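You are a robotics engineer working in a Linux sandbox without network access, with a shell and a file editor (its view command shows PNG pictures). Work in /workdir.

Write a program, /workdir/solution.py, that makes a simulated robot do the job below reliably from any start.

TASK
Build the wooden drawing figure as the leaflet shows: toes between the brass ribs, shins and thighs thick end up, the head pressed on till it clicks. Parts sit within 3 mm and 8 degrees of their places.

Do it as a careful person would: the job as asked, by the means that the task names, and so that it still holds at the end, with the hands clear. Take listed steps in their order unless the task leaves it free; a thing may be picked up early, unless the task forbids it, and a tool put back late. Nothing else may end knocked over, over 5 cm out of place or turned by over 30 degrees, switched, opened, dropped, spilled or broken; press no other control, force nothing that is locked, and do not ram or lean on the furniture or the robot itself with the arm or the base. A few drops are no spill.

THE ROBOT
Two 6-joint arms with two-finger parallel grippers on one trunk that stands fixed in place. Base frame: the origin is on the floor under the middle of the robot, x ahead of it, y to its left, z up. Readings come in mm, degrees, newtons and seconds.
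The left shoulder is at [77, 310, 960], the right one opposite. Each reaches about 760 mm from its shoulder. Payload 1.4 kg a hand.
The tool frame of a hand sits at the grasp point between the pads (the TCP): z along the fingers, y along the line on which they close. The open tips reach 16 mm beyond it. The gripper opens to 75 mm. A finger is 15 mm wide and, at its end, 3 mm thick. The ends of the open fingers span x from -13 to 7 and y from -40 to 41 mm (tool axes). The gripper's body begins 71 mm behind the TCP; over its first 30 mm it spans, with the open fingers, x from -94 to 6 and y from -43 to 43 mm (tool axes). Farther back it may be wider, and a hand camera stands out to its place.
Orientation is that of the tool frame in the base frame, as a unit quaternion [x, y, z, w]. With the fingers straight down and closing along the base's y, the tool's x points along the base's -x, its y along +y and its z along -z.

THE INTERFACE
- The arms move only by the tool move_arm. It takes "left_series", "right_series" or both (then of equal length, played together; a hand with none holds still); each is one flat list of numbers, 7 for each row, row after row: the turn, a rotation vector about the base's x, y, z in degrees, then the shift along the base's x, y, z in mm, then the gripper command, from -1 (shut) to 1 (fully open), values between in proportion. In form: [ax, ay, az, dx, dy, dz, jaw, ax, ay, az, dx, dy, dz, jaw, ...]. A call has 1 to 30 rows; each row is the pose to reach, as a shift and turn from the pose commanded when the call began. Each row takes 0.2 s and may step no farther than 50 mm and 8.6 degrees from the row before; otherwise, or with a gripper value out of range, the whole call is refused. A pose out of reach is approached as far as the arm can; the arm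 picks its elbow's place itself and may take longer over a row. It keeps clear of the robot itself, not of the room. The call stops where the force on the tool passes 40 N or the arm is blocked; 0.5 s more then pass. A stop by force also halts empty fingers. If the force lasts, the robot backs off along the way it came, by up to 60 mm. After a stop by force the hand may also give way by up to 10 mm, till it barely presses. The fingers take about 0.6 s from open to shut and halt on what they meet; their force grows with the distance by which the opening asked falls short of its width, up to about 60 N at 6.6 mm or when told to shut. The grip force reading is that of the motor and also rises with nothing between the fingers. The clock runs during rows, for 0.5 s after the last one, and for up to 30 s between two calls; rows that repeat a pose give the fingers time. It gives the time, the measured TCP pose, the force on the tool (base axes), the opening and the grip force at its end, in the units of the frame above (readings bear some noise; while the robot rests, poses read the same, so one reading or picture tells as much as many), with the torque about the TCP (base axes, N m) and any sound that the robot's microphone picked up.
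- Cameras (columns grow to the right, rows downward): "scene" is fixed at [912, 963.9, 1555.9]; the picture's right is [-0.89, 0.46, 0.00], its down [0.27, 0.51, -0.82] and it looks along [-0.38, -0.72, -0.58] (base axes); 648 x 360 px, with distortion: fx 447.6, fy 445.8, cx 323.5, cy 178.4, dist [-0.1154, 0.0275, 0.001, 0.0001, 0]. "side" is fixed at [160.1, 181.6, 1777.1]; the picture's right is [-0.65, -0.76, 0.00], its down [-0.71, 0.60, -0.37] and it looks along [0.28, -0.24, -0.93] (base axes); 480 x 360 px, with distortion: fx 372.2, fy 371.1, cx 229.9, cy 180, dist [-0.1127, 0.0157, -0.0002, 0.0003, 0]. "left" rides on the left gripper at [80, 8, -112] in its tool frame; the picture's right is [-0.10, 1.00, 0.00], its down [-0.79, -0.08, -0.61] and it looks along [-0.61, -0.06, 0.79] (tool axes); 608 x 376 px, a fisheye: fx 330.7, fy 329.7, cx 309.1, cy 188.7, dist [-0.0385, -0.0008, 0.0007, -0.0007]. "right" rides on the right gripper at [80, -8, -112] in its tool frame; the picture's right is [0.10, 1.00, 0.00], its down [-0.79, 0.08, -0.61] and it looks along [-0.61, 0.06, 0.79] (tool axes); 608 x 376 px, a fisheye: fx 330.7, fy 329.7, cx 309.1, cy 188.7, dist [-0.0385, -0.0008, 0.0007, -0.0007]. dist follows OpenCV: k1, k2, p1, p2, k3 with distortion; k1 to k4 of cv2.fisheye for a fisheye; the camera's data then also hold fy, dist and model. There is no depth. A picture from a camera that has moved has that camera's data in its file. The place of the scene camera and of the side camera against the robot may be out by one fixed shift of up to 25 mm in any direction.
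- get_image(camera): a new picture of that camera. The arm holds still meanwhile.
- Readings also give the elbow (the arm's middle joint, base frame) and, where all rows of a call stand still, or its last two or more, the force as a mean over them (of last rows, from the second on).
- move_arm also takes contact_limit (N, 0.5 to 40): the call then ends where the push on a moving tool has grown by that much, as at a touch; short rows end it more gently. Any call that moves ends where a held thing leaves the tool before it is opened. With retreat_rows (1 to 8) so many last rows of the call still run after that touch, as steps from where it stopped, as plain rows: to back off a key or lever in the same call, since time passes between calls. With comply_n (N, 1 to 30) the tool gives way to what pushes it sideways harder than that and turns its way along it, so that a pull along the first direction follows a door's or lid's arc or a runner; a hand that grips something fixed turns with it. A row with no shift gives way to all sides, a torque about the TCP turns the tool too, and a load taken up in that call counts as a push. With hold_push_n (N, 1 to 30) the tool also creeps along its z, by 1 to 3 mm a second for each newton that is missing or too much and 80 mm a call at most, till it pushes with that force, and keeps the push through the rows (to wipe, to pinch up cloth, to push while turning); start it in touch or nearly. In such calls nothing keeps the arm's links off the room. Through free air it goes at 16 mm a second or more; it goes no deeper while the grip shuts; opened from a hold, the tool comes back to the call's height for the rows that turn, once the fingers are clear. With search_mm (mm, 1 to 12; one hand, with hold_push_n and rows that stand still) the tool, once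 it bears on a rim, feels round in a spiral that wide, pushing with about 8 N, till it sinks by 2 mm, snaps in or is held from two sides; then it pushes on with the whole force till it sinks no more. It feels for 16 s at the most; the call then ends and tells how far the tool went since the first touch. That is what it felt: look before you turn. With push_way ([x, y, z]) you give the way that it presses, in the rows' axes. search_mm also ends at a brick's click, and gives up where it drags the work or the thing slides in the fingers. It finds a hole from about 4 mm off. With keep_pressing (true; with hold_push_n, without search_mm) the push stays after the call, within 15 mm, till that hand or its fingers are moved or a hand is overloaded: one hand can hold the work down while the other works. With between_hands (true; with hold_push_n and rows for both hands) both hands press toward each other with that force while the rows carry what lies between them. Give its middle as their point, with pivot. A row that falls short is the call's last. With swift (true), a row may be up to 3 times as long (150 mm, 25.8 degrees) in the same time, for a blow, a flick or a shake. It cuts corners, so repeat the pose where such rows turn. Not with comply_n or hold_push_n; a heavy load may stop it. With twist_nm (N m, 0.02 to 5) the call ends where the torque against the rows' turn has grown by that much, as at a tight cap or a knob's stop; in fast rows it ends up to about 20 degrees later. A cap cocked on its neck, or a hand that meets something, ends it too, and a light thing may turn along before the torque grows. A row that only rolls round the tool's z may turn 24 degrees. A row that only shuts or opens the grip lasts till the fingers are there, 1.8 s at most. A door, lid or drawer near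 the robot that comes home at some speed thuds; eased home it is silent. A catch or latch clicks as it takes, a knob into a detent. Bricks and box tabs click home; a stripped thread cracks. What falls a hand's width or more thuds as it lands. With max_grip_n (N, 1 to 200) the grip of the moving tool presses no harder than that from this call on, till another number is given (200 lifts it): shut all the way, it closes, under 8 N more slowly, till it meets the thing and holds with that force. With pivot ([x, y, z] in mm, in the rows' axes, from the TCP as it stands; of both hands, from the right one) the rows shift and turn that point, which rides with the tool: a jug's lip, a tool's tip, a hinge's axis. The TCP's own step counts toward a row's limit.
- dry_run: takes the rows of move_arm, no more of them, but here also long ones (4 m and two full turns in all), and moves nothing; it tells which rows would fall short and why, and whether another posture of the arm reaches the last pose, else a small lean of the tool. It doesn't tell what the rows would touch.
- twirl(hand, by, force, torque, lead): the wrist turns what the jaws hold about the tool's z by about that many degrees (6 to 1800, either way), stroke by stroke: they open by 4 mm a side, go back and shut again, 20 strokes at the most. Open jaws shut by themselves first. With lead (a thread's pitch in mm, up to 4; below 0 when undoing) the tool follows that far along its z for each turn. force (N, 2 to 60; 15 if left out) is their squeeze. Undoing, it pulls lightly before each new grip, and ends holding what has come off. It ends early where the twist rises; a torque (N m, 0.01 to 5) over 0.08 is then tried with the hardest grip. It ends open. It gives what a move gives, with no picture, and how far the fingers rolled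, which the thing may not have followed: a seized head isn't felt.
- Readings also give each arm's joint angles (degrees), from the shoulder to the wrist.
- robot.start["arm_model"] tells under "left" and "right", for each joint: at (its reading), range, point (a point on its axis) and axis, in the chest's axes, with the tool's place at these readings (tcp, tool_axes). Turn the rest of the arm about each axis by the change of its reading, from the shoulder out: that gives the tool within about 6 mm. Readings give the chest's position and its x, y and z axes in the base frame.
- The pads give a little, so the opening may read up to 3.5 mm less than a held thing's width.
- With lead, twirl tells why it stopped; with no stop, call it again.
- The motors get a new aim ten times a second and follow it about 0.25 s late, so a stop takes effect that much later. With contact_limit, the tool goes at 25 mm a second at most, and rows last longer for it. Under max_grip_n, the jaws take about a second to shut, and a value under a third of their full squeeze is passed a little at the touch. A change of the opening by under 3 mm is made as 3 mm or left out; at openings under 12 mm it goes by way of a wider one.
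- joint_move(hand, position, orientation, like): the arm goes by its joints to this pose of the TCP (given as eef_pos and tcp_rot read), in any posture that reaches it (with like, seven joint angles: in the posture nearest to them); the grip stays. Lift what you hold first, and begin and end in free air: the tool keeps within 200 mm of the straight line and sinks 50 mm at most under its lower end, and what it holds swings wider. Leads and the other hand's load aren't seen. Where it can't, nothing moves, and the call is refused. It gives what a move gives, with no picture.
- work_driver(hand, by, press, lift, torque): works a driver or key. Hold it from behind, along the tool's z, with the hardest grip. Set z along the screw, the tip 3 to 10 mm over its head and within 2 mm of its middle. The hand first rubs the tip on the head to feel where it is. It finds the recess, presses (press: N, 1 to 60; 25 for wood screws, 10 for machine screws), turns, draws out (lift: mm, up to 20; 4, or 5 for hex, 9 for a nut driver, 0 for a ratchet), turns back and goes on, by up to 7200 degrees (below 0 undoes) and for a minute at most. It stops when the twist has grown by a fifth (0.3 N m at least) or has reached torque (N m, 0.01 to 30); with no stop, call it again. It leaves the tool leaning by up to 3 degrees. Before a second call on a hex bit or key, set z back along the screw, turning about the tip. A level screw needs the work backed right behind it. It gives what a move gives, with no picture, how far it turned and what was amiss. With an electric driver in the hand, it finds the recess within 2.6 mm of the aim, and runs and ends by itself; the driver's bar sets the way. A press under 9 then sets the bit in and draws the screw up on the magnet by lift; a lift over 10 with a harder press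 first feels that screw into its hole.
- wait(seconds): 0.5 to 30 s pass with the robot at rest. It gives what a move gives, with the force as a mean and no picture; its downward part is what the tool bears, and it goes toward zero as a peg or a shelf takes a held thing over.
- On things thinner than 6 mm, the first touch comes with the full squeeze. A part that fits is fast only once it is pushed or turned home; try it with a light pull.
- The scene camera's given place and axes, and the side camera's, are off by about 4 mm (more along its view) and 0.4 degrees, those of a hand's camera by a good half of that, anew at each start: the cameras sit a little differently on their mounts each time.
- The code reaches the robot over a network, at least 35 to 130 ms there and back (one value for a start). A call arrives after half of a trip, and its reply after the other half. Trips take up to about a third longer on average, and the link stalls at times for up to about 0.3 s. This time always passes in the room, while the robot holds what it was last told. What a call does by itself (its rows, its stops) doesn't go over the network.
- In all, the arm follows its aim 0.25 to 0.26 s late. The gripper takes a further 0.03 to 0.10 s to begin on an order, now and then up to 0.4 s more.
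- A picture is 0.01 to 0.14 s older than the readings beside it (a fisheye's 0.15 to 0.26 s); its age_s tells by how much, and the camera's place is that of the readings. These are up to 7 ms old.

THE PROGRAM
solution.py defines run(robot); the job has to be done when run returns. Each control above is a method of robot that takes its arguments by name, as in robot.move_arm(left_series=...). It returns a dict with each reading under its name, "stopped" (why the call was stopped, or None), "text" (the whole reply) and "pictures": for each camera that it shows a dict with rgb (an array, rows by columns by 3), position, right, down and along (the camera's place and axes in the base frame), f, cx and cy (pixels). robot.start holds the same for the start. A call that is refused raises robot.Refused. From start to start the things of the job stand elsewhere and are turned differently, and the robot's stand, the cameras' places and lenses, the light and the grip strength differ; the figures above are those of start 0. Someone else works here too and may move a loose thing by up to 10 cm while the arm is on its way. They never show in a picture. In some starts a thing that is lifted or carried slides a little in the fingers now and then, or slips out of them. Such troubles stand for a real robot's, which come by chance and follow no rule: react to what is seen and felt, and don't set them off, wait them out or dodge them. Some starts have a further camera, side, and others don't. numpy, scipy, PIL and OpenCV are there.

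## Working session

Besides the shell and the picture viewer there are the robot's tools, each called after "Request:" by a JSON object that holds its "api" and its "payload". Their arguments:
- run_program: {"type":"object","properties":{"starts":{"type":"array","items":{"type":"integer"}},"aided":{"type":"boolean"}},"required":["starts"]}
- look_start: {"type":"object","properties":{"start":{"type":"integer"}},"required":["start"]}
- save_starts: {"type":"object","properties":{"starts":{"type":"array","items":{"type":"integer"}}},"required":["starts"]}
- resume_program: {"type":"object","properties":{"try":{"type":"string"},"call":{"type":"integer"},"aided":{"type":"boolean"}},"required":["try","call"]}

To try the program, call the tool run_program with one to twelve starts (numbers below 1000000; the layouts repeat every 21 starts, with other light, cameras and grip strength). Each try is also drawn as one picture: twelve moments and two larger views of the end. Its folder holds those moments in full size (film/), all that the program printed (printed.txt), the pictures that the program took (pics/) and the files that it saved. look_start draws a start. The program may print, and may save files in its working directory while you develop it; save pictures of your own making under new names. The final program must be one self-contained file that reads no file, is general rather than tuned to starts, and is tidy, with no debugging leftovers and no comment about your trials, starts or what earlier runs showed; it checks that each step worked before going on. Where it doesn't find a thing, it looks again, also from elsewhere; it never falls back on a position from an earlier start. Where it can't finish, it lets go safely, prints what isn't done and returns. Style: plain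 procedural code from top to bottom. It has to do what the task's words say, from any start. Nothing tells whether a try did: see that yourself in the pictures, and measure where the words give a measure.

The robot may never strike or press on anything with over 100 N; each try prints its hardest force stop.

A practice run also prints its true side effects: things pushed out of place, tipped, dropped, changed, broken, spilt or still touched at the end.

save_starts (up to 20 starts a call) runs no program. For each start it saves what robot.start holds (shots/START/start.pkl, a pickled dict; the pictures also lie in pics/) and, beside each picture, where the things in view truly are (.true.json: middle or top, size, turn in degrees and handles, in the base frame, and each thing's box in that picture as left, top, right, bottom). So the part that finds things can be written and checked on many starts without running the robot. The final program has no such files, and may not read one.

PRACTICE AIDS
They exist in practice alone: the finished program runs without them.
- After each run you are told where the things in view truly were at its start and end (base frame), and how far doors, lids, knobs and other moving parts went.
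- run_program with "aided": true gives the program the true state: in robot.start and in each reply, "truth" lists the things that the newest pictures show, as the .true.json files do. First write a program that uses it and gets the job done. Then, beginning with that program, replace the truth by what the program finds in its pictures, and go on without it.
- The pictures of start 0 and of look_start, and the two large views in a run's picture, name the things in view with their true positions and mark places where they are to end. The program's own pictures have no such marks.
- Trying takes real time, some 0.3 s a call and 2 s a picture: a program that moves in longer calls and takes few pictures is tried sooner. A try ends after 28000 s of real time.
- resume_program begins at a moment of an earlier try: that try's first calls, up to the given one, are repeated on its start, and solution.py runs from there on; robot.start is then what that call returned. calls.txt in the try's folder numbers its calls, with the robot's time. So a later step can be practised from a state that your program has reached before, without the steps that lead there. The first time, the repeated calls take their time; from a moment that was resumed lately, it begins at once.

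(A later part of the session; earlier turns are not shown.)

```bash
cd /workdir; cat src/e_fit.py src/f_find.py
```

```text
# ---------------------------------------------------------------- finding poses in pictures

def as_things(solids, margin=0.3):
    return [SimpleNamespace(form=form, T=T, margin=margin) for form, T in solids]


def outline_of(group, view, others):
    """The edge samples that a view shows of some things, past its own hand, each other and the others."""
    scene = list({id(item): item for item in [*group, *others, *view.other_hand, *as_things(hand_solids(view.hand, view.width), 1)]}.values())
    parts = [outline(item.form, item.T, view, [(other.form, other.T, other.margin) for other in scene if other is not item]) for item in group]
    return [np.concatenate(column) for column in zip(*parts)]


def edge_rates(group, view, others):
    """The group's outline in a view, how its shifts and turns move that outline, and the weight of each sample."""
    points, pixels, normals, lengths = outline_of(group, view, others)
    rates = pixel_rates(view, points, normals)
    return points, pixels, normals, np.c_[rates, np.radians(np.cross(points - middle(group[0]), rates))], lengths / (1.5 + (rates ** 2).sum(1))


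def match_when_shifted(group, view, others, shifts):
    """How well the group's outline fits a view for each of many small shifts; the largest count a little less."""
    points, pixels, normals, _, weights = edge_rates(group, view, others)
    moved = pixels + np.tensordot(shifts, project(view, points + np.eye(3)[:, None]) - pixels, 1)
    return edge_match(blurred(view.edges, 1), moved, normals) @ weights * (1 - 0.1 * (norm(shifts) / shifts.max()) ** 2)


def aligned(view, group, others, reach):
    """A copy of the view, shifted across its line of sight by up to reach mm so that the group fits it best."""
    shifts = lattice(*[np.arange(-reach, reach + 0.1, 0.5)] * 2) @ np.linalg.svd([middle(group[0]) - view.T[:3, 3]])[2][1:]
    back = pose(-shifts[match_when_shifted(group, view, others, shifts).argmax()])
    return SimpleNamespace(**vars(view) | {"T": back @ view.T, "hand": back @ view.hand})


def shift_to_fit(group, views, others, reach):
    """Shifts the group by up to reach mm to where it fits all the views best."""
    shifts = lattice(*[np.linspace(-reach, reach, 15)] * 3)
    shift = shifts[sum(match_when_shifted(group, view, others, shifts) for view in views).argmax()]
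    for item in group:
        item.T = pose(shift) @ item.T


def fit(groups, views, others=(), doubt=((5, 5, 5, 20, 20, 20),), drift=(0.3,), spreads=(2.5, 2, 1.5, 1, 1, 0.8), axes=np.eye(3)):
    """Moves rigid groups of things till their edges lie on those of the pictures, and gives the views as corrected. doubt: for each group, how far
    it may be off (mm along and degrees about the base's axes, or the given axes for the first one); drift: how far each view's place may be off."""
    prior = np.diag(np.r_[np.broadcast_to(doubt, (len(groups), 6)), np.outer(np.broadcast_to(drift, len(views)), (1, 1, 1, 0.12, 0.12, 0.12))].ravel() ** -2.0)
    prior[:6, :6] = np.kron(np.eye(2), axes) @ prior[:6, :6] @ np.kron(np.eye(2), axes.T)
    x, views, others = np.zeros(len(prior)), [SimpleNamespace(**vars(view)) for view in views], sum(groups, list(others))
    for spread in spreads:
        normal, pull = prior.copy(), -prior @ x
        for k, group in enumerate(groups):
            for v, view in enumerate(views, len(groups)):
                points, pixels, normals, rates, weights = edge_rates(group, view, others)
                if len(points) > 4:
                    offsets, trust = nearest_edges(view, pixels, normals, spread)
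                    rates = np.c_[rates, -rates[:, :3], -np.radians(np.cross(points - view.T[:3, 3], rates[:, :3]))]
                    own = np.r_[6 * k:6 * k + 6, 6 * v:6 * v + 6]
                    normal[np.ix_(own, own)] += rates.T * (weights * trust) @ rates
                    pull[own] += rates.T * (weights * trust) @ offsets
        change = np.linalg.solve(normal, pull)
        x += change
        for group, step in zip(groups, change.reshape(-1, 6)):
            move = turned_about(middle(group[0]), step[3:], step[:3])
            for item in group:
                item.T = move @ item.T
        for view, step in zip(views, change.reshape(-1, 6)[len(groups):]):
            view.T, view.hand = turned_about(view.T[:3, 3], step[3:], step[:3]) @ np.array([view.T, view.hand])
    return views


def agreement(group, views, others):
    """How well the views bear out a group's outline, from 0 to 1."""
    matched, length = 0, 10
    for view in views:
        _, pixels, normals, lengths = outline_of(group, view, others)
        matched += np.max([edge_match(view.edges, pixels + k * normals, normals) for k in (-1, 0, 1)], 0) @ lengths
        length += lengths.sum()
    return matched / length


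LOOKS = (spin("z", 137.508 * np.arange(200)) @ spin("y", np.degrees(np.arccos(np.linspace(-0.995, 0.995, 200)))))[:, :3, 2]


@cache
def silhouettes(kind):
    """For each direction of view: evenly spread samples of the outline, as points, directions and the length that each stands for."""
    form, rows = FORMS[kind], []
    count = int(np.clip(form.radius, 20, 64))
    for look in LOOKS:
        chosen = edges_seen(form, form.middle + 400 * look)
        way = np.cumsum(norm(np.cross(form.along[chosen], look)))
        chosen = chosen[np.searchsorted(way, (np.arange(count) + 0.5) / count * way[-1])]
        rows.append(np.c_[form.points[chosen], unit(form.along[chosen]) * way[-1] / count])
    return np.float32(rows)


def clues(view, blur):
    """For each pixel, in thousandths: its edge, blurred, whether it counts, and its brightness."""
    if blur not in view.fields:
        counts = view.free.copy()
        for item in view.other_hand:
            for piece in item.form.pieces:
                cv2.fillConvexPoly(counts, cv2.convexHull(np.int32(project(view, carry(item.T, piece)))), 0)
        for item in view.known:
            _, pixels, normals, lengths = outline(item.form, item.T, view)
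            half = normals[:, ::-1] * (1, -1) * lengths[:, None] / 2
            cv2.polylines(counts, np.int32(np.stack([pixels - half, pixels + half], 1) + 0.5), False, 0, 2)
        edges = blurred(view.edges * counts[..., None], blur) * (1 + 0.64 * blur ** 2) ** 0.5
        view.fields[blur] = np.int16(1000 * np.dstack([edges, counts, view.tones[..., 0]]))
    return view.fields[blur]


def evidence(kind, poses, views, blur):
    """For each pose: the length of outline, in pixels, that the views confirm, less a price for each pixel that they should. Dark bores add to it."""
    total, form, undo = 0, FORMS[kind], inv(poses)
    for view in views:
        eyes, local = carry(undo, view.T[:3, 3]), np.float32(inv(view.T) @ poses)
        rows = silhouettes(kind)[((eyes - form.middle) @ LOOKS.T).argmax(1)]
        points = rows[..., :3] @ np.swapaxes(local[:, :3, :3], 1, 2) + local[:, None, :3, 3]
        pixels = through_lens(view, points)
        dx, dy = np.moveaxis(through_lens(view, points + rows[..., 3:] @ np.swapaxes(local[:, :3, :3], 1, 2)) - pixels, -1, 0)
        a, b, counts, _ = np.moveaxis(sample(clues(view, blur), pixels) * np.float32(0.001), -1, 0)
        length = np.hypot(dx, dy) + 1e-6
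        total = total + ((a * (dy * dy - dx * dx) - 2 * b * dx * dy) / length - 0.2 * counts * length).sum(1)
        for x, z, radius in form.holes:
            facing = np.maximum(unit(eyes - (x, 0, z))[:, 2] * (1 if z else -1) - 0.2, 0)
            around = sample(clues(view, blur), through_lens(view, carry(local, lathe((z, 0), (z, radius + 2.2), at=(x, 0, 0), sides=5)[4:]))) / 1000
            darker = np.clip((around[:, 1:, 3].mean(1) - around[:, 1:, 3].std(1) - around[:, 0, 3]) / 0.15, -1, 1)
            total += 4 * radius * view.f[0] / norm(eyes) * facing * darker * around[..., 2].min(1)
    return total


def without(views, items):
    """Copies of the views in which the outlines of these things don't count."""
    return [SimpleNamespace(**vars(view) | {"known": items, "fields": {}}) for view in views]


def search(kind, poses, views, shift, turn, keep=4):
    """A random search with shrinking steps (mm, degrees) for the best pose. The poses to begin with come in groups; the best of a few groups are tried."""
    def moved(steps):
        return turned_about(carry(poses, FORMS[kind].middle), steps[..., 3:], steps[..., :3]) @ poses

    dice, poses = np.random.default_rng(0), poses.reshape(len(poses), -1, 4, 4)
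    scores = evidence(kind, poses.reshape(-1, 4, 4), views, 2).reshape(len(poses), -1)
    poses = poses[np.arange(len(poses)), scores.argmax(1)][np.argsort(-scores.max(1))[:keep]]
    for size, blur in ((1, 2), (0.8, 2), (0.6, 1.3), (0.5, 1.3), (0.4, 1.3), (0.3, 0.8), (0.2, 0.8), (0.15, 0.8)):
        steps = size * dice.normal(size=(48, len(poses), 6)) * np.r_[np.broadcast_to(shift, 3), np.broadcast_to(turn, 3)]
        scores = evidence(kind, moved(steps).reshape(-1, 4, 4), views, blur).reshape(48, -1)
        poses = moved(np.take_along_axis(steps, np.argsort(-scores, 0)[:5, :, None], 0).mean(0))
    return poses[evidence(kind, poses, views, 0.8).argmax()]


# ---------------------------------------------------------------- finding everything on the table

def table_grid(step):
    return np.dstack(np.meshgrid(np.arange(170, 1000, step), np.arange(-850, 851, step), indexing="ij")).astype(float)


def mosaic(views, step, height, picture):
    """A map of the table: the mean over the views of picture(view, the cells' pixels), near views counting more."""
    grid, total, weights = table_grid(step), 0, 0.1
    points = np.dstack([grid, np.broadcast_to(height, grid.shape[:2])])
    for view in views:
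        local = np.float32(carry(inv(view.T), points))
        pixels = through_lens(view, local)
        weight = (cv2.erode(sample(view.free, pixels), np.ones((3, 3))) * (300 / norm(local)) ** 2)[..., None]
        total, weights = total + weight * np.atleast_3d(picture(view, pixels)), weights + weight
    return np.float32(total / weights)


def flat_edges(views, step, height):
    return mosaic(views, step, height, lambda view, pixels: edge_field(sample(view.tones, pixels)))


def peaks(heights, apart, count):
    """Row and column of a map's highest peaks."""
    found = np.argwhere(heights == ndimage.maximum_filter(heights, apart))
    return found[np.argsort(-heights[tuple(found.T)])[:count]]


def footprints(kind, edges, height, yaws):
    """Poses on the table in which a big thing's lowest edges best fit the table's map of edges (4 mm a cell)."""
    form, scores = FORMS[kind], []
    low = (form.points[:, 2] == 0) & (np.abs(form.points[:, :2] / form.corners[:, :2].max(0)) > 0.7).any(1)
    reach = int(form.radius / 4) + 3
    for T in spin("z", yaws):
        kernel, along = np.zeros((2 * reach + 1,) * 2, complex), carry(T, form.along[low]) @ (1, 1j, 0)
        np.add.at(kernel, tuple(np.round(carry(T, form.points[low])[:, :2].T / 4).astype(int) + reach), np.conj(along) ** 2 / np.abs(along))
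        scores.append(blurred(cv2.filter2D(edges[..., 0], -1, kernel.real) + cv2.filter2D(edges[..., 1], -1, kernel.imag), 1))
    best = tuple(peaks(np.max(scores, 0), 7, 100).T)
    return pose(np.c_[table_grid(4)[best], np.full(len(best[0]), height)]) @ spin("z", yaws[np.argmax(scores, 0)[best]])


def find_pair(kind, poses, views):
    """The two things of a kind, from poses near which they may stand."""
    views, found = without(views, []), []
    for _ in range(2):
        item = thing(kind, search(kind, poses, views, 5, (0.4, 0.4, 1.5), keep=2))
        fit([[item]], views, doubt=(10, 10, 10, 1.5, 1.5, 5), drift=3, spreads=(5, 3, 2, 1.5, 1))
        poses = poses[norm(poses[:, :2, 3] - item.T[:2, 3]) > 1.3 * item.form.radius]
        found.append(item)
    return found


def level(arms, views):
    """Finds the mats and moves each shoulder so that its camera sees them level and in the same places. Gives the mats."""
    height = max(np.arange(660, 830, 5), key=lambda z: (flat_edges(views, 10, z) ** 2).sum())
    mats = find_pair("mat", footprints("mat", flat_edges(views, 4, height), height - 8, np.arange(0, 180, 3))[:15], views)
    around = pose(lattice(np.arange(-40, 41, 8), np.arange(-32, 33, 8), np.arange(-16, 17, 8)))
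    for first in (True, False):
        mats = [thing("mat", pose((*mat.T[:2, 3], mats[0].T[2, 3])) @ spin("z", heading_of(mat.T))) for mat in mats]
        for arm in arms:
            own = [view for view in views if view.arm is arm]
            seen = [thing("mat", search("mat", around @ mat.T, without(own, []), 3, (0.4, 0.4, 1)) if first else mat.T) for mat in mats]
            fit([[mat] for mat in seen] if first else [seen], own, doubt=(10, 10, 10, 1, 1, 1), spreads=(4, 3, 2, 1.5, 1, 1))
            here, there = [np.vstack([carry(mat.T, mat.form.corners) for mat in pair]) for pair in (seen, mats)]
            turn = Rotation.align_vectors(there - there.mean(0), here - here.mean(0))[0].as_rotvec(degrees=True)
            change = turned_about(here.mean(0), turn, there.mean(0) - here.mean(0))
            arm.base = change @ arm.base
            for view in own:
                view.T, view.hand = change @ view.T, change @ view.hand
        fit([[mat] for mat in mats], views, doubt=(10, 10, 0.1, 0.01, 0.01, 1), spreads=(6, 4, 3, 2, 1.5, 1, 1))
    return mats


def find_leaflets(world, views):
    poses = footprints("leaflet", flat_edges(views, 4, world.table), world.table, np.arange(-45, 46, 3))
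    poses = poses[poses[:, 0, 3] > min(mat.T[0, 3] for mat in world.mats) + 100]
    return find_pair("leaflet", np.vstack([poses, poses @ spin("z", 180)]), views)


def find_stand(world, views):
    """Finds the stand; what is on it goes along. It counts as moved only where it clearly fits better."""
    views, poses = without(views, []), footprints("stand", flat_edges(views, 4, world.table + 12), world.table, np.zeros(1))[:6]
    poses = (poses[:, None] @ spin("z", np.arange(0, 180, 6))).reshape(-1, 4, 4)
    stand, group = thing("stand", search("stand", poses, views, 3, (0.3, 0.3, 4))), [world.stand] + [item for item in world.built + world.loose if item.seat]
    fit([[stand]], views, doubt=(5, 5, 5, 0.5, 0.5, 5), drift=0.7)
    changes = stand.T @ spin("z", np.arange(0, 360, 3 if world.built else 180)) @ inv(world.stand.T)
    scores = evidence("ribs", changes @ world.stand.T, views, 0.8) + sum(evidence(item.kind, changes @ item.T, views, 0.8) for item in group[1:])
    moved = [thing(item.kind, changes[scores.argmax()] @ item.T) for item in group]
    fit([moved], views, doubt=(3, 3, 3, 0.5, 0.5, 3), drift=0.7)
    if agreement(moved, views, []) > 1.15 * agreement(group, views, []):
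        for item, found in zip(group, moved):
            item.T = found.T


def surface(world, places):
    """The height of the table, the mat or the stand's plate under each place."""
    points = np.insert(places[..., :2], 2, world.table + 4, -1)
    on_mat = np.any([distance_to(mat.form, carry(inv(mat.T), points)) < 0 for mat in world.mats], 0)
    return world.table + np.where(norm((points - world.stand.T[:3, 3])[..., :2]) < 63, 17.5, 9 * on_mat)


def standing_out(world, views):
    """A map, 2 mm a cell, of where something small differs from its surroundings."""
    def contrast(view, pixels):
        return sample(np.clip(norm(view.tones - tones(cv2.medianBlur(view.rgb, 51))) / 0.25 - 0.2, 0, 1), pixels)

    grid = table_grid(2)
    marks, out = mosaic(views, 2, surface(world, grid) + 6, contrast)[..., 0], norm(grid - world.stand.T[:2, 3])
    for leaflet in world.leaflets:
        marks[distance_to(leaflet.form, (grid - leaflet.T[:2, 3]) @ leaflet.T[:2, :3] * (1, 1, 0) + UP) < 3] = 0
    return marks * ((out > 68) | (out < 58) & (world.setbacks > 0))


def disc(cells):
    return cv2.getStructuringElement(cv2.MORPH_ELLIPSE, (cells, cells))


def blobs(world, size):
    marks = cv2.morphologyEx(world.marks, cv2.MORPH_OPEN, disc(7))
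    spots = table_grid(2)[tuple(peaks(blurred(marks, size / 2) - 0.6 * blurred(marks, 1.5 * size) - (marks < 0.2), 7, 300).T)]
    spots = spots[spots[:, 0] < max(leaflet.T[0, 3] for leaflet in world.leaflets)][:50]
    return np.c_[spots, surface(world, spots)]


def best_views(views, point, count):
    """The views that show a point largest."""
    ranked = sorted(views, key=lambda view: norm(view.T[:3, 3] - point))
    return [view for view in ranked if sample(view.free, project(view, point + 10 * np.eye(3))).all()][:count]


def on_floor(form, turns):
    """Poses of a shape, turned in these ways, with its lowest point at the height 0 and its middle above the origin."""
    return pose(np.c_[-carry(turns, form.middle)[:, :2], -carry(turns, form.corners)[..., 2].min(1)]) @ turns


@cache
def lying(kind):
    yaws = np.arange(0, 360, 6 if kind == "arm" else 18)
    return on_floor(FORMS[kind], np.vstack([spin("z", yaws if any(tilt) or kind not in ROUND else [0]) @ pose(turn=tilt) for tilt in RESTS[kind]]))


def overlap(a, b):
    """How deep two things seem to be in each other."""
    return -min(distance_to(p.form, carry(inv(p.T) @ q.T, np.vstack([q.form.cloud, q.form.middle]))).min() for p, q in ((a, b), (b, a)))


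def lowest(item):
    return carry(item.T, item.form.corners)[:, 2].min()


def resting(world, kind, place, steps):
    """Poses in which a part may rest at these steps from a place, grouped by how it is turned."""
    levels = np.unique(surface(world, place[:2] + lattice((-12, 12), (-12, 12))))
    places = lattice(place[0] + steps, place[1] + steps, levels)
    return pose(places) @ lying(kind)[:, None]


def find_parts(world, views, kinds, known):
    """Tries each kind of part at each blob and where such a part was before, and keeps the best fits that don't overlap."""
    views, candidates, found = without(views, world.mats + known), [], []
    for kind in sorted(set(kinds)):
        size, reach, step = (10, 15, 5) if kind == "arm" else (10, 12, 6) if kind in BASES else (10, 5, 5) if kind == "foot" else (5, 3, 3)
        steps = np.arange(-reach, reach + 1, step)
        before = [item for item in world.loose if item.kind == kind] + (world.fixed if kind in RACKS else [])
        spots = [(item.T[:3, 3], item.T @ spin("z", [[0], [180]])) for item in before] + [(spot, resting(world, kind, spot, steps)) for spot in blobs(world, size)]
        spots = [(poses, near, 3 + sum(view.f[0] / norm(view.T[:3, 3] - spot) for view in near)) for spot, poses in spots if len(near := best_views(views, spot, 8)) > 3]
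        rough = [evidence(kind, poses.reshape(-1, 4, 4), near[:5], 2).max() / scale for poses, near, scale in spots]
        for k in np.argsort(rough)[::-1][:6 + 5 * kinds.count(kind)]:
            poses, near, scale = spots[k]
            item = thing(kind, search(kind, poses, near, 2, 2 if kind in RACKS else 9, keep=6))
            if world.table - 5 < lowest(item) < max(surface(world, middle(item)), world.table + 9) + 5:
                doubts = sum(other.kind == kind and norm(middle(other) - middle(item)) < 12 for other in world.refuted)
                candidates.append((evidence(kind, item.T[None], near, 0.8)[0] / scale * 0.5 ** doubts, item))
    for score, item in sorted(candidates, key=lambda entry: -entry[0]):
        item.score = score
        if score > 0 and all(overlap(item, other) < 2.5 for other in found + known):
            found.append(item)
    return found


def take_stock(world, views):
    """Finds the stand, the rack and the parts that are still on the table."""
    find_stand(world, views[len(views) // 2:])
    world.marks, stuck = standing_out(world, views), [item for item in world.loose if item.seat]
    placed, known = [item.kind for item in world.built + stuck + in_hands(world)], world.leaflets + [world.stand] + world.built + stuck
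    kinds = [kind for kind in set(KIT) for _ in range(KIT.count(kind) - placed.count(kind))]
    found = find_parts(world, views, [kind for kind in kinds if kind != "arm"] + list(RACKS[:kinds.count("arm") + 1]), known)
    racks = [item for item in found if item.kind in RACKS][:1]
    world.fixed = [thing("holder", rack.T) for rack in racks] or world.fixed
    arms = [thing("arm", rack.T @ T) for rack in racks for T in ON_RACK[:RACKS.index(rack.kind)]]
    found = arms + found + find_parts(world, views, ["arm"] * (kinds.count("arm") - len(arms)), known + world.fixed + arms)
    world.loose = stuck + [item for kind in sorted(set(kinds)) for item in [item for item in found if item.kind == kind][:kinds.count(kind)]]
```

```bash
cd /workdir; cat src/g_plan.py
```

```text
# ---------------------------------------------------------------- keeping clear of things

FOREARM = shape([box((-95, -25), (-38, 38), (-35, 275)), box((-40, 38), (-42, 42), (-40, 40))], step=10)
WRIST = shape([box((-75, 35), (-38, 38), (-32, 106))], step=10)
TRUNK = SimpleNamespace(form=shape([box((-60, 152), (-400, 400), (600, 915))], step=25), T=np.eye(4))
MAT_EDGE = shape([box((-127, 127), (-112, 112), (-20, 9))], step=6)


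def body(arm, q, opening):
    """The arm's solids at these joint angles, the fingers first."""
    frames = links(arm, q)
    return hand_solids(frames[6], opening) + [(CAMERA, frames[6] @ arm.mount), (WRIST, frames[3]), (FOREARM, frames[2])]


def other_arm(world, arm):
    return world.arms[arm is world.arms[0]]


def arm_things(arm):
    return as_things(body(arm, joints_now(arm), arm.width) + ([(arm.held.form, hand_pose(arm) @ arm.held.in_hand)] if arm.held else []))


def standing(world, but=None):
    return without_item(world.leaflets + world.fixed + [world.stand] + world.built + world.loose, but)


def gaps(solids, obstacles, far=20.0):
    """For each posture in a stack: the least distance between the solids and the obstacles, up to far."""
    least = np.full(len(solids[0][1]), far)
    middles, radii = np.array([middle(other) for other in obstacles]), np.array([other.form.radius for other in obstacles])
    for form, T in solids:
        near = distance_to(form, carry(inv(T), middles)) - radii < least[:, None]
        for k in np.flatnonzero(near.any(0)):
            rows = np.flatnonzero(near[:, k])
            relative = inv(obstacles[k].T) @ T[rows]
            for a, b, M in ((form, obstacles[k].form, relative), (obstacles[k].form, form, inv(relative))):
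                points = carry(M, a.cloud)
                close = np.nonzero(np.maximum(b.bounds[0] - points, points - b.bounds[1]).max(-1) < least[rows, None])
                np.minimum.at(least, rows[close[0]], distance_to(b, points[close]))
    return least


def bottoms(solids):
    return np.min([(T[..., 2, :3] @ form.corners.T).min(-1) + T[..., 2, 3] for form, T in solids], 0)


def ground_gaps(world, solids):
    return np.minimum(bottoms(solids) - world.table, gaps(solids, as_things([(MAT_EDGE, mat.T) for mat in world.mats])))


def room(world, arm, q, opening, obstacles):
    """The arm's clearance in each posture. Its fingertips may go nearer to the table than the rest."""
    solids = body(arm, q, opening)
    return np.min([gaps(solids, obstacles + [TRUNK]), ground_gaps(world, solids[:2]) + 2.5, ground_gaps(world, solids[2:]) - 1.5], 0)


def travel_room(world, arm, q):
    other = arm_things(other_arm(world, arm))
    least = np.minimum(room(world, arm, q, arm.width, standing(world)), gaps(body(arm, q, arm.width), other, 45.0) - 25)
    if arm.held:
        load = [(arm.held.form, tool(arm, q) @ arm.held.in_hand)]
        least = np.min([least, gaps(load, standing(world) + other + [TRUNK]), ground_gaps(world, load)], 0)
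    return least


def route(world, arm, goal):
    """The shortest way through a few joint postures that keeps clear of everything, or None."""
    ends = np.array([joints_now(arm), goal])
    hands, end_room = tool(arm, ends), travel_room(world, arm, ends)
    backed = [raised(hands, up) @ pose((0, 0, -back)) for up, back in ((30, 0), (70, 0), (130, 0), (0, 40), (30, 70), (80, 60), (0, 110))]
    spread = np.vstack([joints_for(arm, np.vstack(backed)), for_side(arm, SURVEY), [for_side(arm, HOME)],
                        np.repeat(ends, 25, 0) + world.dice.normal((0, -15, 0, 0, 0, 0), (15, 12, 15, 20, 15, 25), (50, 6))])
    nodes = np.vstack([ends, spread[freedom(arm, spread) > 2]])
    costs, checked = norm((nodes[:, None] - nodes) * (8, 7, 6, 4, 3, 2)) + 30, set()
    for attempt in range(150):
        lengths, before = sparse.csgraph.dijkstra(costs, indices=1, return_predecessors=True)
        if not np.isfinite(lengths[0]):
            break
        way = [0]
        while way[-1] != 1:
            way.append(before[way[-1]])
        leg = next((leg for leg in zip(way, way[1:]) if leg not in checked), None)
        if leg is None:
            return nodes[way[1:]]
        steps = in_steps(arm, nodes[list(leg)], 10)
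        from_ends = norm(tool(arm, steps)[:, None, :3, 3] - hands[:, :3, 3])
        checked.add(leg)
        if (travel_room(world, arm, steps) < np.minimum((end_room - 2 + 0.1 * from_ends).min(1), 15)).any():
            costs[leg], costs[leg[::-1]] = np.inf, np.inf
            if attempt == 0:
                costs[2 + np.flatnonzero(travel_room(world, arm, nodes[2:]) < 8)] = np.inf
    return None


# ---------------------------------------------------------------- choosing grips

def grips_at(place, headings, width, cost=0.0, lean=(0, 0, 0)):
    """Hand poses in a part's frame that close on a place: from all round the line of closing, deep in the jaws or at their tips."""
    return [SimpleNamespace(T=pose(place, lean) @ spin("z", heading) @ spin("y", 180 - pitch) @ pose(np.negative(at)), at=at, width=width, cost=cost + shallow)
            for heading in headings for pitch in np.arange(-180, 180, 6) for at, shallow in (((-1.5, 0, 5), 0), ((0, 0, 10), 0.3), ((1.2, 0, 12.5), 1))]


def end_to_end(length):
    return grips_at((0, 0, length / 2), [0], length, 4, (90, 0, 0))


GRIPS = {"foot": grips_at((0, -4, 7.5), (90, 270), 18) + grips_at((0, -18, 6), (90, 270), 17, 5) + grips_at((0, -13.6, 5), (0, 180), 45, 8),
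         "shin": grips_at((0, 0, 30.6), [0], 17.4) + end_to_end(41),
         "ball": grips_at((0, 0, 6.4), [0], 18) + grips_at((0, 0, 6.4), [0], 18, 3, (25, 0, 0)) + end_to_end(12.8),
         "thigh": grips_at((0, 0, 39), [0], 26.4) + end_to_end(54),
         "pelvis": grips_at((0, 0, 12), [0], 29.4) + grips_at((0, 0, 55), (0, 90), 4.8, 0.5),
         "waist": grips_at((0, 0, 8), [0], 26) + grips_at((0, 0, 8), [0], 26, 3, (25, 0, 0)) + end_to_end(16),
         "chest": grips_at((0, 0, 31), [0], 32.4) + grips_at((0, 0, 56.5), (30, 60, 90, 120, 150), 12.2, 3) + end_to_end(58),
         "arm": grips_at((0, 0, 7.3), (0, 180), 21.6) + grips_at((0, 0, 7.3), (-25, 25, 155, 205), 21.6, 5) + grips_at((15.5, 0, 0), (0, 180), 16.8, 1.5)
         + grips_at((23.1, 0, -35), np.arange(0, 360, 15), 12.9, 2, (0, -11.8, 0)),
         "head": grips_at((0, 0, 20), [0], 26.8) + end_to_end(36)}
ALL_ROUND = spin("z", np.arange(0, 360, 15))
SAME = {"foot": spin("z", [0]), "arm": spin("z", [0]), "pelvis": spin("z", [0, 180]), "chest": spin("z", [0, 180]),
        "shin": ALL_ROUND, "thigh": ALL_ROUND, "head": ALL_ROUND,
        **{kind: np.vstack([ALL_ROUND, turned_about(FORMS[kind].middle, OVER) @ ALL_ROUND]) for kind in ("ball", "waist")}}


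def nearest_fit(item, T):
    """Of the poses that are as good as T for a part, the one that it has to turn least for."""
    turns = turn_of(T @ SAME[item.kind] @ inv(item.T))
    k = norm(turns).argmin()
    return turned_about(T[:3, 3], -turns[k] * UP * (item.kind in ROUND)) @ T @ SAME[item.kind][k]


@cache
def usable_grips(kind):
    """The grips in which the hand doesn't hit the part, even if it is a little off; passes is how far up the bore's line a rod gets before it meets the hand."""
    usable, rods, errors = [], np.arange(-20, 161, 4), pose([(0, 0, 0), (0, 0, 0), (2.5, 0, 0), (-2.5, 0, 0), (0, 0, 2.5)])
    for grip in GRIPS[kind]:
        solids = hand_solids(grip.T @ errors, grip.width + np.array([SLACK, 0, 0, 0, 0]))
        if (gaps(solids, [thing(kind, np.eye(4))], 3.0) > (2.5, -0.8, -0.8, -0.8, -0.8)).all():
            met = np.min([distance_to(form, carry(inv(T[1]), rods[:-1, None] * UP)) for form, T in solids], 0) < 4
            usable.append(SimpleNamespace(**vars(grip), passes=rods[np.r_[met, True].argmax()]))
    return usable


def way_off(kind, grip, hand):
    """The direction in which the open hand gets clear of a part: upward if it can, else backward."""
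    solids = hand_solids(raised(hand, np.arange(0, RISE + 1, 4)), grip.width + SLACK)
    return UP if gaps(solids, [thing(kind, hand @ inv(grip.T))], 3.0).min() > 2.4 else -hand[:3, 2]


def free_spots(world, item):
    """Roomy, bare places, well inside what is known to be table, where a part could be set down."""
    known = np.vstack([carry(mat.T, mat.form.corners)[:, :2] for mat in world.mats] + [place[None, :2] for place in world.vacated])
    fence, grid = ConvexHull(known).equations, table_grid(2)[::6, ::6][cv2.dilate(world.marks, disc(17))[::6, ::6] < 0.25 + 0.2 * world.setbacks]
    grid = grid[(grid @ fence[:, :2].T + fence[:, 2]).max(1) < -5]
    levels = surface(world, grid[:, None] + lattice((-1, 0, 1), (-1, 0, 1)) * (12 + min(item.form.radius, 35)))
    grid = np.c_[grid, levels[:, 4]][np.ptp(levels, axis=1) == 0]
    space = np.min([distance_to(other.form, carry(inv(other.T), grid + 8 * UP)) for other in standing(world, item)], 0)
    grid, scores, spots = grid[space > 40], (np.minimum(space, 110) - 0.1 * np.abs(grid[:, 1]) - 0.1 * grid[:, 0])[space > 40], []
    while len(spots) < 8 and len(grid):
        spots.append(grid[scores.argmax()])
        grid, scores = grid[norm(grid - spots[-1]) > 80], scores[norm(grid - spots[-1]) > 80]
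    return spots


def rest_poses(world, item, on_its_side):
    """Poses in which a part could be set down: upright, as it lay before, and on its side if that is asked for or it can't stand."""
    spots, turns = pose(np.reshape(free_spots(world, item), (-1, 1, 3))), lying(item.kind)
    upright, others = turns[turns[:, 2, 2] > 0.99][:20 // min(len(SAME[item.kind]), 2)], turns[np.abs(turns[:, 2, 2]) < 0.2]
    if item.kind == "arm":
        others = np.vstack([others[::4] @ spin("z", roll) for roll in ((0, -50, 50) if on_its_side else [0])])
    else:
        others = others[::2] if on_its_side else others[:0]
    lay = thing(item.kind, item.T if item.lay is None else item.lay)
    if lay.T[2, 2] < 0.99 and lowest(lay) < world.table + 14:
        others = np.vstack([others, spin("z", np.arange(0, 360, 36)) @ lay.T])
    return [*(spots @ upright).reshape(-1, 4, 4), *(spots[:3] @ on_floor(item.form, others)).reshape(-1, 4, 4)]


def least_room(world):
    return 2.4 - 0.5 * min(world.setbacks, 3)


def may_hold(world, arm, item, hands, openings):
    """The arm's clearance with the hand in each of these poses; none out of reach."""
    q, space = joints_for(arm, hands), np.zeros(len(hands))
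    usable = freedom(arm, q) > 2
    space[usable] = room(world, arm, q[usable], np.broadcast_to(openings, len(q))[usable], standing(world, item))
    return space * (space > least_room(world))


def try_hold(world, arm, item, grip, hand, top, place):
    """Checks the hand's ways to and from a hold at the part's own place (0), its seat (1) or another. Gives its cost and how far above it the hand has to stop."""
    heights, way = np.linspace(top, 0, int(top / 4) + 2), way_off(item.kind, grip, hand)
    space = np.minimum.accumulate(may_hold(world, arm, item, raised(hand, heights), grip.width + SLACK * (way is UP)))
    if way is not UP:
        space = np.minimum(space, may_hold(world, arm, item, pose(np.linspace(0, RISE, 11)[:, None] * way) @ hand, grip.width + SLACK).min())
    if place == 0 and on_pin(item):
        space = np.minimum(space, may_hold(world, arm, item, raised(straightened(item, hand), heights), grip.width).min())
    may_stop = (space > 0) & ((heights == 0) | (place == 1 and way is UP) & (heights <= top - HOVER - 30))
    costs = np.where(may_stop, 6 / np.clip(space, 0.5, 6) - 1 + 0.03 * heights + (way is not UP), np.inf)
    return costs.min(), heights[costs.argmin()]


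def first_guess(world, arm, item, place, in_part, top, most_askew):
    """For each of these hand poses on a part at a place: the cost of the arm's posture; infinite out of reach or where the table is in the way."""
    upward, costs = place[2] @ in_part, np.full(in_part.shape[:2], np.inf)
    sane = (upward[..., 2] < 0.3) & (np.abs(upward[..., 1]) < most_askew)
    hands, floor = place @ in_part[sane], min(surface(world, place[:3, 3]), lowest(thing(item.kind, place))) + least_room(world)
    solids = hand_solids(hands, 30) + [(CAMERA, hands @ arm.mount)]
    clear = (bottoms(solids[:2]) + 2.5 > floor) & (bottoms(solids[2:]) - 1.5 > world.table + least_room(world))
    sane[sane], hands = clear, hands[clear]
    free = np.min([freedom(arm, joints_for(arm, raised(hands, height))) for height in (top, max(top - RISE, 0))], 0)
    costs[sane] = np.where(free > 2, 8 / np.maximum(free, 2) + 2 * np.abs(hands[:, 2, 1]), np.inf)
    return costs


def cheapest_chain(costs, grip_cost, detours, goals):
    """The holds (arm, place, grip, turn) of the cheapest carries from place 0 to one of the goals, and their cost."""
    holds = costs.min(-1) + grip_cost / 2
    onward, legs = np.where(goals, 0, np.inf), []
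    for _ in range(detours + 1):
        ahead = holds + onward[:, None]
        total = (holds + ahead.min(1)[:, None]).transpose(1, 0, 2).reshape(len(onward), -1)
        legs.insert(0, (total.argmin(1), ahead.argmin(1)))
        onward = np.r_[np.inf, np.inf, total.min(1)[2:]]
    here, chain = 0, []
    for choice, target in legs:
        a, g = divmod(choice[here], len(grip_cost))
        chain += [(a, place, g, costs[a, place, g].argmin()) for place in (here, target[a, g])]
        here = target[a, g]
    return chain, total[0].min()


def plan_move(world, item, seat, detours, later=None):
    """The cheapest way to get a part to a seat, with so many stops on the table; with no seat, to any free spot. Gives its first carry, or None.
    later: the world in which the part is to go on from its first stop."""
    holder, later = next((arm for arm in world.arms if arm.held is item), None), later or world
    grips = ([SimpleNamespace(**vars(item.grip) | {"T": inv(item.in_hand)})] if holder else []) + usable_grips(item.kind)
    grip_cost, passes, widths = np.array([(grip.cost + world.setbacks * world.dice.random(), grip.passes, grip.width) for grip in grips]).T
    places = np.array([item.T, seat_pose(later, seat) if seat else item.T] + (rest_poses(later, item, detours != 1) if detours or not seat else []))
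    tops, number = np.r_[item.rise, seat.lift + HOVER if seat else RISE, np.full(len(places) - 2, RISE)], np.arange(len(places))
    in_part = SAME[item.kind] @ np.array([grip.T for grip in grips])[:, None]
    costs = np.float32([[first_guess(world, arm, item, place, in_part, top, 0.7 if n < 2 else 0.5) for n, place, top in zip(number, places, tops)] for arm in world.arms])
    early_stop = np.where(passes > 0, 0.02 * np.maximum(tops[1] - HOVER - passes, 0), np.inf)
    costs[:, 1] += early_stop[:, None]
    costs[:, 2:] += 4 * (places[2:, 2, 2] < 0.99)[:, None, None]
    stops, screened = np.full_like(costs, np.nan), np.zeros(costs.shape, bool)
    if holder:
        costs[:, 0], hold = np.inf, (int(holder is world.arms[1]), 0, 0, 0)
        costs[hold], stops[hold] = 0, 0
    for tried in range(600):
        chain, cost = cheapest_chain(np.where(np.isnan(stops), costs + 0.01 * tried, costs), grip_cost, detours, number == 1 if seat else number > 1)
        if not np.isfinite(cost):
            break
        hold = next((hold for hold in chain if np.isnan(stops[hold])), None)
        if hold is None:
            start, end = [places[place] @ in_part[g, t] for _, place, g, t in chain[:2]]
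            return SimpleNamespace(arm=world.arms[chain[0][0]], item=item, seat=None if detours else seat, grip=grips[chain[0][2]], cost=cost,
                                   start=start, end=end, stop=stops[chain[1]])
        a, place, g, t = hold
        scene, arm = later if place else world, world.arms[a]
        extra, stops[hold] = try_hold(scene, arm, item, grips[g], places[place] @ in_part[g, t], tops[place], place)
        costs[hold] += max(extra - (early_stop[g] if place == 1 else 0), 0)
        if extra == np.inf:
            rivals = np.where(screened[a, place], np.inf, costs[a, place] + grip_cost[:, None])
            g, t = np.nonzero(rivals < np.sort(rivals, None)[100])
            highest_stop = max(tops[1] - HOVER - 30, 0) * (place == 1)
            blocked = may_hold(scene, arm, item, raised(places[place], highest_stop) @ in_part[g, t], widths[g] + SLACK) == 0
            screened[a, place, g, t], costs[a, place, g[blocked], t[blocked]] = True, np.inf
    return None


def foreseen(world, step):
    """The world with the figure built up to a step."""
    later = changed(world, built=list(world.built))
    while (seat := open_seats(later)[0]) is not step[0]:
        later.built.append(thing(seat.kind, seat_pose(later, seat)))
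        later.built[-1].seat = seat
    return later


def changed(world, **changes):
    return SimpleNamespace(**vars(world) | changes)
```

```bash
cd /workdir; cat src/h_look.py
```

```text
# ---------------------------------------------------------------- moving and looking closely

class Mishap(Exception):
    """A step has failed."""


class Lost(Mishap):
    """Something isn't where it was thought to be."""


def require(condition, trouble, kind=Mishap):
    if not condition:
        raise kind(trouble)


def glide(arm, *poses, pace=5, free=True):
    """Moves the hand in straight lines. Gives the way from the last pose to where the hand has got."""
    path = [hand_pose(arm)]
    for T in poses:
        start, shares = path[-1], np.linspace(0, 1, int(1.1 * norm(T[:3, 3] - path[-1][:3, 3]) / pace) + 2)[1:, None]
        path += list(turned_about(start[:3, 3], shares * turn_of(T @ inv(start)), shares * (T - start)[:3, 3]) @ start)
    q = joints_for(arm, np.array(path[1:]))
    require((freedom(arm, q) > -10).all(), f"the {arm.name} arm can't reach")
    follow(arm, q, pace, free)
    return (hand_pose(arm) - poses[-1])[:3, 3]


def close_in(arm, T, within, way=UP):
    """Brings the hand to a pose from above, or from another way, and again from a little way off till it ends that near, sideways."""
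    for _ in range(5):
        glide(arm, pose(14 * way) @ T, pose(8 * way) @ T)
        glide(arm, pose(4 * way) @ T, pace=3)
        if norm(np.cross(glide(arm, T, pace=3), way)) < within:
            break


def note_way_out(arm, hand, distance, way=UP):
    arm.way_out = way, hand[:3, 3] + distance * way


def withdraw(arm):
    """Takes the hand straight out of the tight place that it may be in, after opening it if a grip has failed."""
    if not arm.held and not arm.opening:
        set_jaws(arm, max(arm.width, arm.gripped) + SLACK)
    if arm.way_out:
        (way, clear), hand, arm.way_out = arm.way_out, hand_pose(arm), None
        if (distance := (clear - hand[:3, 3]) @ way) > 3:
            glide(arm, pose(distance * way) @ hand, pace=8)


def go(world, arm, *goals):
    """Takes the arm to the first of these postures that it finds a free way to."""
    withdraw(arm)
    if arm.astray and travel_room(world, arm, joints_now(arm)[None])[0] > 10:
        regain_aim(arm)
    way = next((way for goal in goals if (way := route(world, arm, goal)) is not None), None)
    require(way is not None, f"the {arm.name} arm finds no free way")
    require(follow(arm, way), f"the {arm.name} arm was stopped")


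def park(world, arm):
    if np.abs(joints_now(arm) - for_side(arm, HOME)).max() > 5:
        go(world, arm, for_side(arm, HOME))


def set_jaws(arm, opening, **options):
    arm.opening = min(opening, 75.0)
    send(arm, np.tile(arm.aim, (7, 1)), **options)


def stances():
    """Hand poses whose camera has the origin in view, beyond the fingertips."""
    heading, pitch, roll, far = lattice(np.arange(0, 360, 15), np.arange(-15, 75, 12), (-25, 0, 25), (175, 215, 270, 350)).T
    return spin("z", heading) @ spin("y", 180 - pitch) @ spin("z", roll) @ pose((-80, 0, 112) - np.outer(far, (-0.375, 0, 0.927)))


STANCES = stances()


def insight(world, arm, eyes, item, spots):
    """For each eye: how much it would tell of the place of some spots on an item, as a 3 x 3 matrix."""
    blockers = [(other.form, other.T, other.margin) for other in standing(world, item) + holding_hand(other_arm(world, arm))]
    share = in_sight(np.tile(spots, (len(eyes), 1)), np.repeat(eyes, len(spots), 0), blockers).reshape(len(eyes), -1).mean(1)
    way = eyes - spots.mean(0)
    return (np.eye(3) - unit(way)[:, :, None] * unit(way)[:, None]) * (share ** 2 * (200 / norm(way)) ** 2)[:, None, None]


def holding_hand(arm):
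    return as_things(hand_solids(hand_pose(arm), arm.width) + [(CAMERA, hand_pose(arm) @ arm.mount)], 1) if arm.held else []


def look(world, arm, item, views, also=np.zeros((0, 3))):
    """Takes the picture that adds most to what the views show of an item, and of some further spots."""
    spots = np.vstack([carry(item.T, item.form.cloud[::len(item.form.cloud) // 30 + 1]), also])
    q = joints_for(arm, pose(spots.mean(0)) @ STANCES)
    q = world.dice.permutation(q[freedom(arm, q) > 5])[:250]
    q = q[travel_room(world, arm, q) > 12]
    require(len(q), f"the {arm.name} camera can't get a view of the {item.kind}")
    eyes = np.vstack([(tool(arm, q) @ arm.mount)[:, :3, 3], *[view.T[:3, 3] for view in views]])
    matrices, ways = insight(world, arm, eyes, item, spots), eyes - spots.mean(0)
    gains = np.log(np.linalg.det(matrices[:len(q)] + matrices[len(q):].sum(0) + 0.03 * np.eye(3))) - 0.001 * norm(q - joints_now(arm))
    gains -= 2 * (angle(ways[:len(q), None], ways[len(q):]) < 25).any(1)
    go(world, arm, *q[np.argsort(-gains)[:6]])
    view = photograph(arm)
    view.other_hand = holding_hand(other_arm(world, arm))
    return view


def nearest_arm(world, item):
    return min(world.arms, key=lambda arm: norm(middle(item) - arm.base[:3, 3]))


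def look_twice(world, arm, item, views=(), also=np.zeros((0, 3))):
    first = look(world, arm, item, list(views), also)
    return [*views, first, look(world, arm, item, [*views, first], also)]


def examine(world, item):
    """Settles a loose part's pose from two close views."""
    arm = nearest_arm(world, item)
    park(world, other_arm(world, arm))
    views = look_twice(world, arm, item)
    poses = item.T[None] if on_pin(item) else np.insert(resting(world, item.kind, middle(item), np.arange(-3, 4, 3)), 0, item.T, 0)
    item.T = search(item.kind, poses, without(views, world.mats + standing(world, item)), 1.5, 6, keep=8)
    item.views = fit([[item]], views, standing(world), doubt=(3, 3, 3, 10, 10, 10), drift=0.7)
    if agreement([item], item.views, standing(world)) < 0.35:
        world.loose, world.refuted, item.views = without_item(world.loose, item), world.refuted + [item], None
        raise Lost(f"the {item.kind} isn't where it was")
    if item.kind in ("ball", "waist") and item.T[2, 2] < 0:
        item.T = item.T @ turned_about(item.form.middle, OVER)
    if angle(item.T[:3, 2], UP) < (15 if item.kind in ROUND else 2.5):
        item.T = levelled(item.T, middle(item))
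    if -4 < (gap := lowest(item) - surface(world, middle(item))) < 3:
        item.T = raised(item.T, -gap)


def fit_figure(world, seat, views, drift):
    """Finds the figure in the views. Gives what the seat is on, and the views as corrected."""
    base, others = base_of(world, seat), standing(world) + in_hands(world)
    rest = [item for item in [world.stand] + world.built if item is not base and item.seat is not seat]
    world.stand.T = levelled(world.stand.T, carry(world.stand.T, 170 * UP))
    for item in world.built:
        item.T = nearest_fit(item, seat_pose(world, item.seat)) if item.kind not in BASES else item.T
    shift_to_fit([base] + rest, views, others, 10)
    views = fit([[base] + rest], views, others, doubt=(2, 2, 2, 0.5, 0.5, 3), drift=drift)
    require(agreement([base] + rest, views, others) > 0.3, "the stand isn't where it was", Lost)
    return base, views


def fit_hold(world, item, seat, views):
    """Finds the held part and what it goes on in the holder's view and the other hand's. Gives how well the part is seen."""
    own, fingers, others = views[0], views[1].other_hand[:2], standing(world) + [item]
    item.T, fixed, drift = own.hand @ item.in_hand, np.full(6, 0.01), np.r_[0.01, np.full(len(views) - 1, 0.7)]
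    views = [own] + fit([fingers], [aligned(view, fingers + [item], others, 8) for view in views[1:]], others, doubt=fixed, drift=1)
    base, views = fit_figure(world, seat, views, drift)
    x, z, swing = lattice(np.arange(-8, 9, 2), np.arange(-8, 9, 2), np.arange(-48, 49, 8)).T
    slid = own.hand @ turned_about(item.grip.at, np.outer(swing, (0, 1, 0)), np.c_[x, 0 * x, z]) @ item.in_hand
    masked, kept = without(views, standing(world)), item.T
    poses = np.array([search(item.kind, poses, masked, 0.8, 2.5) for poses in (kept[None], slid)])
    scores = evidence(item.kind, poses, masked, 0.8)
    item.T = poses[int(scores[1] > scores[0] + 0.15 * abs(scores[0]) + 5)]
    doubt = [(1.5, 0.7, 1.5, 3, 5, 3), (1, 1, 1, 0.3, 0.3, 1) if base is world.stand else (1, 1, 1, 2, 2, 2)]
    views = fit([[item], [base]], views, others, doubt, 2 * drift, (1.5, 1.2, 1, 0.8, 0.8), own.hand[:3, :3])
    item.in_hand = inv(views[0].hand) @ item.T
    return agreement([item], views, others)
```

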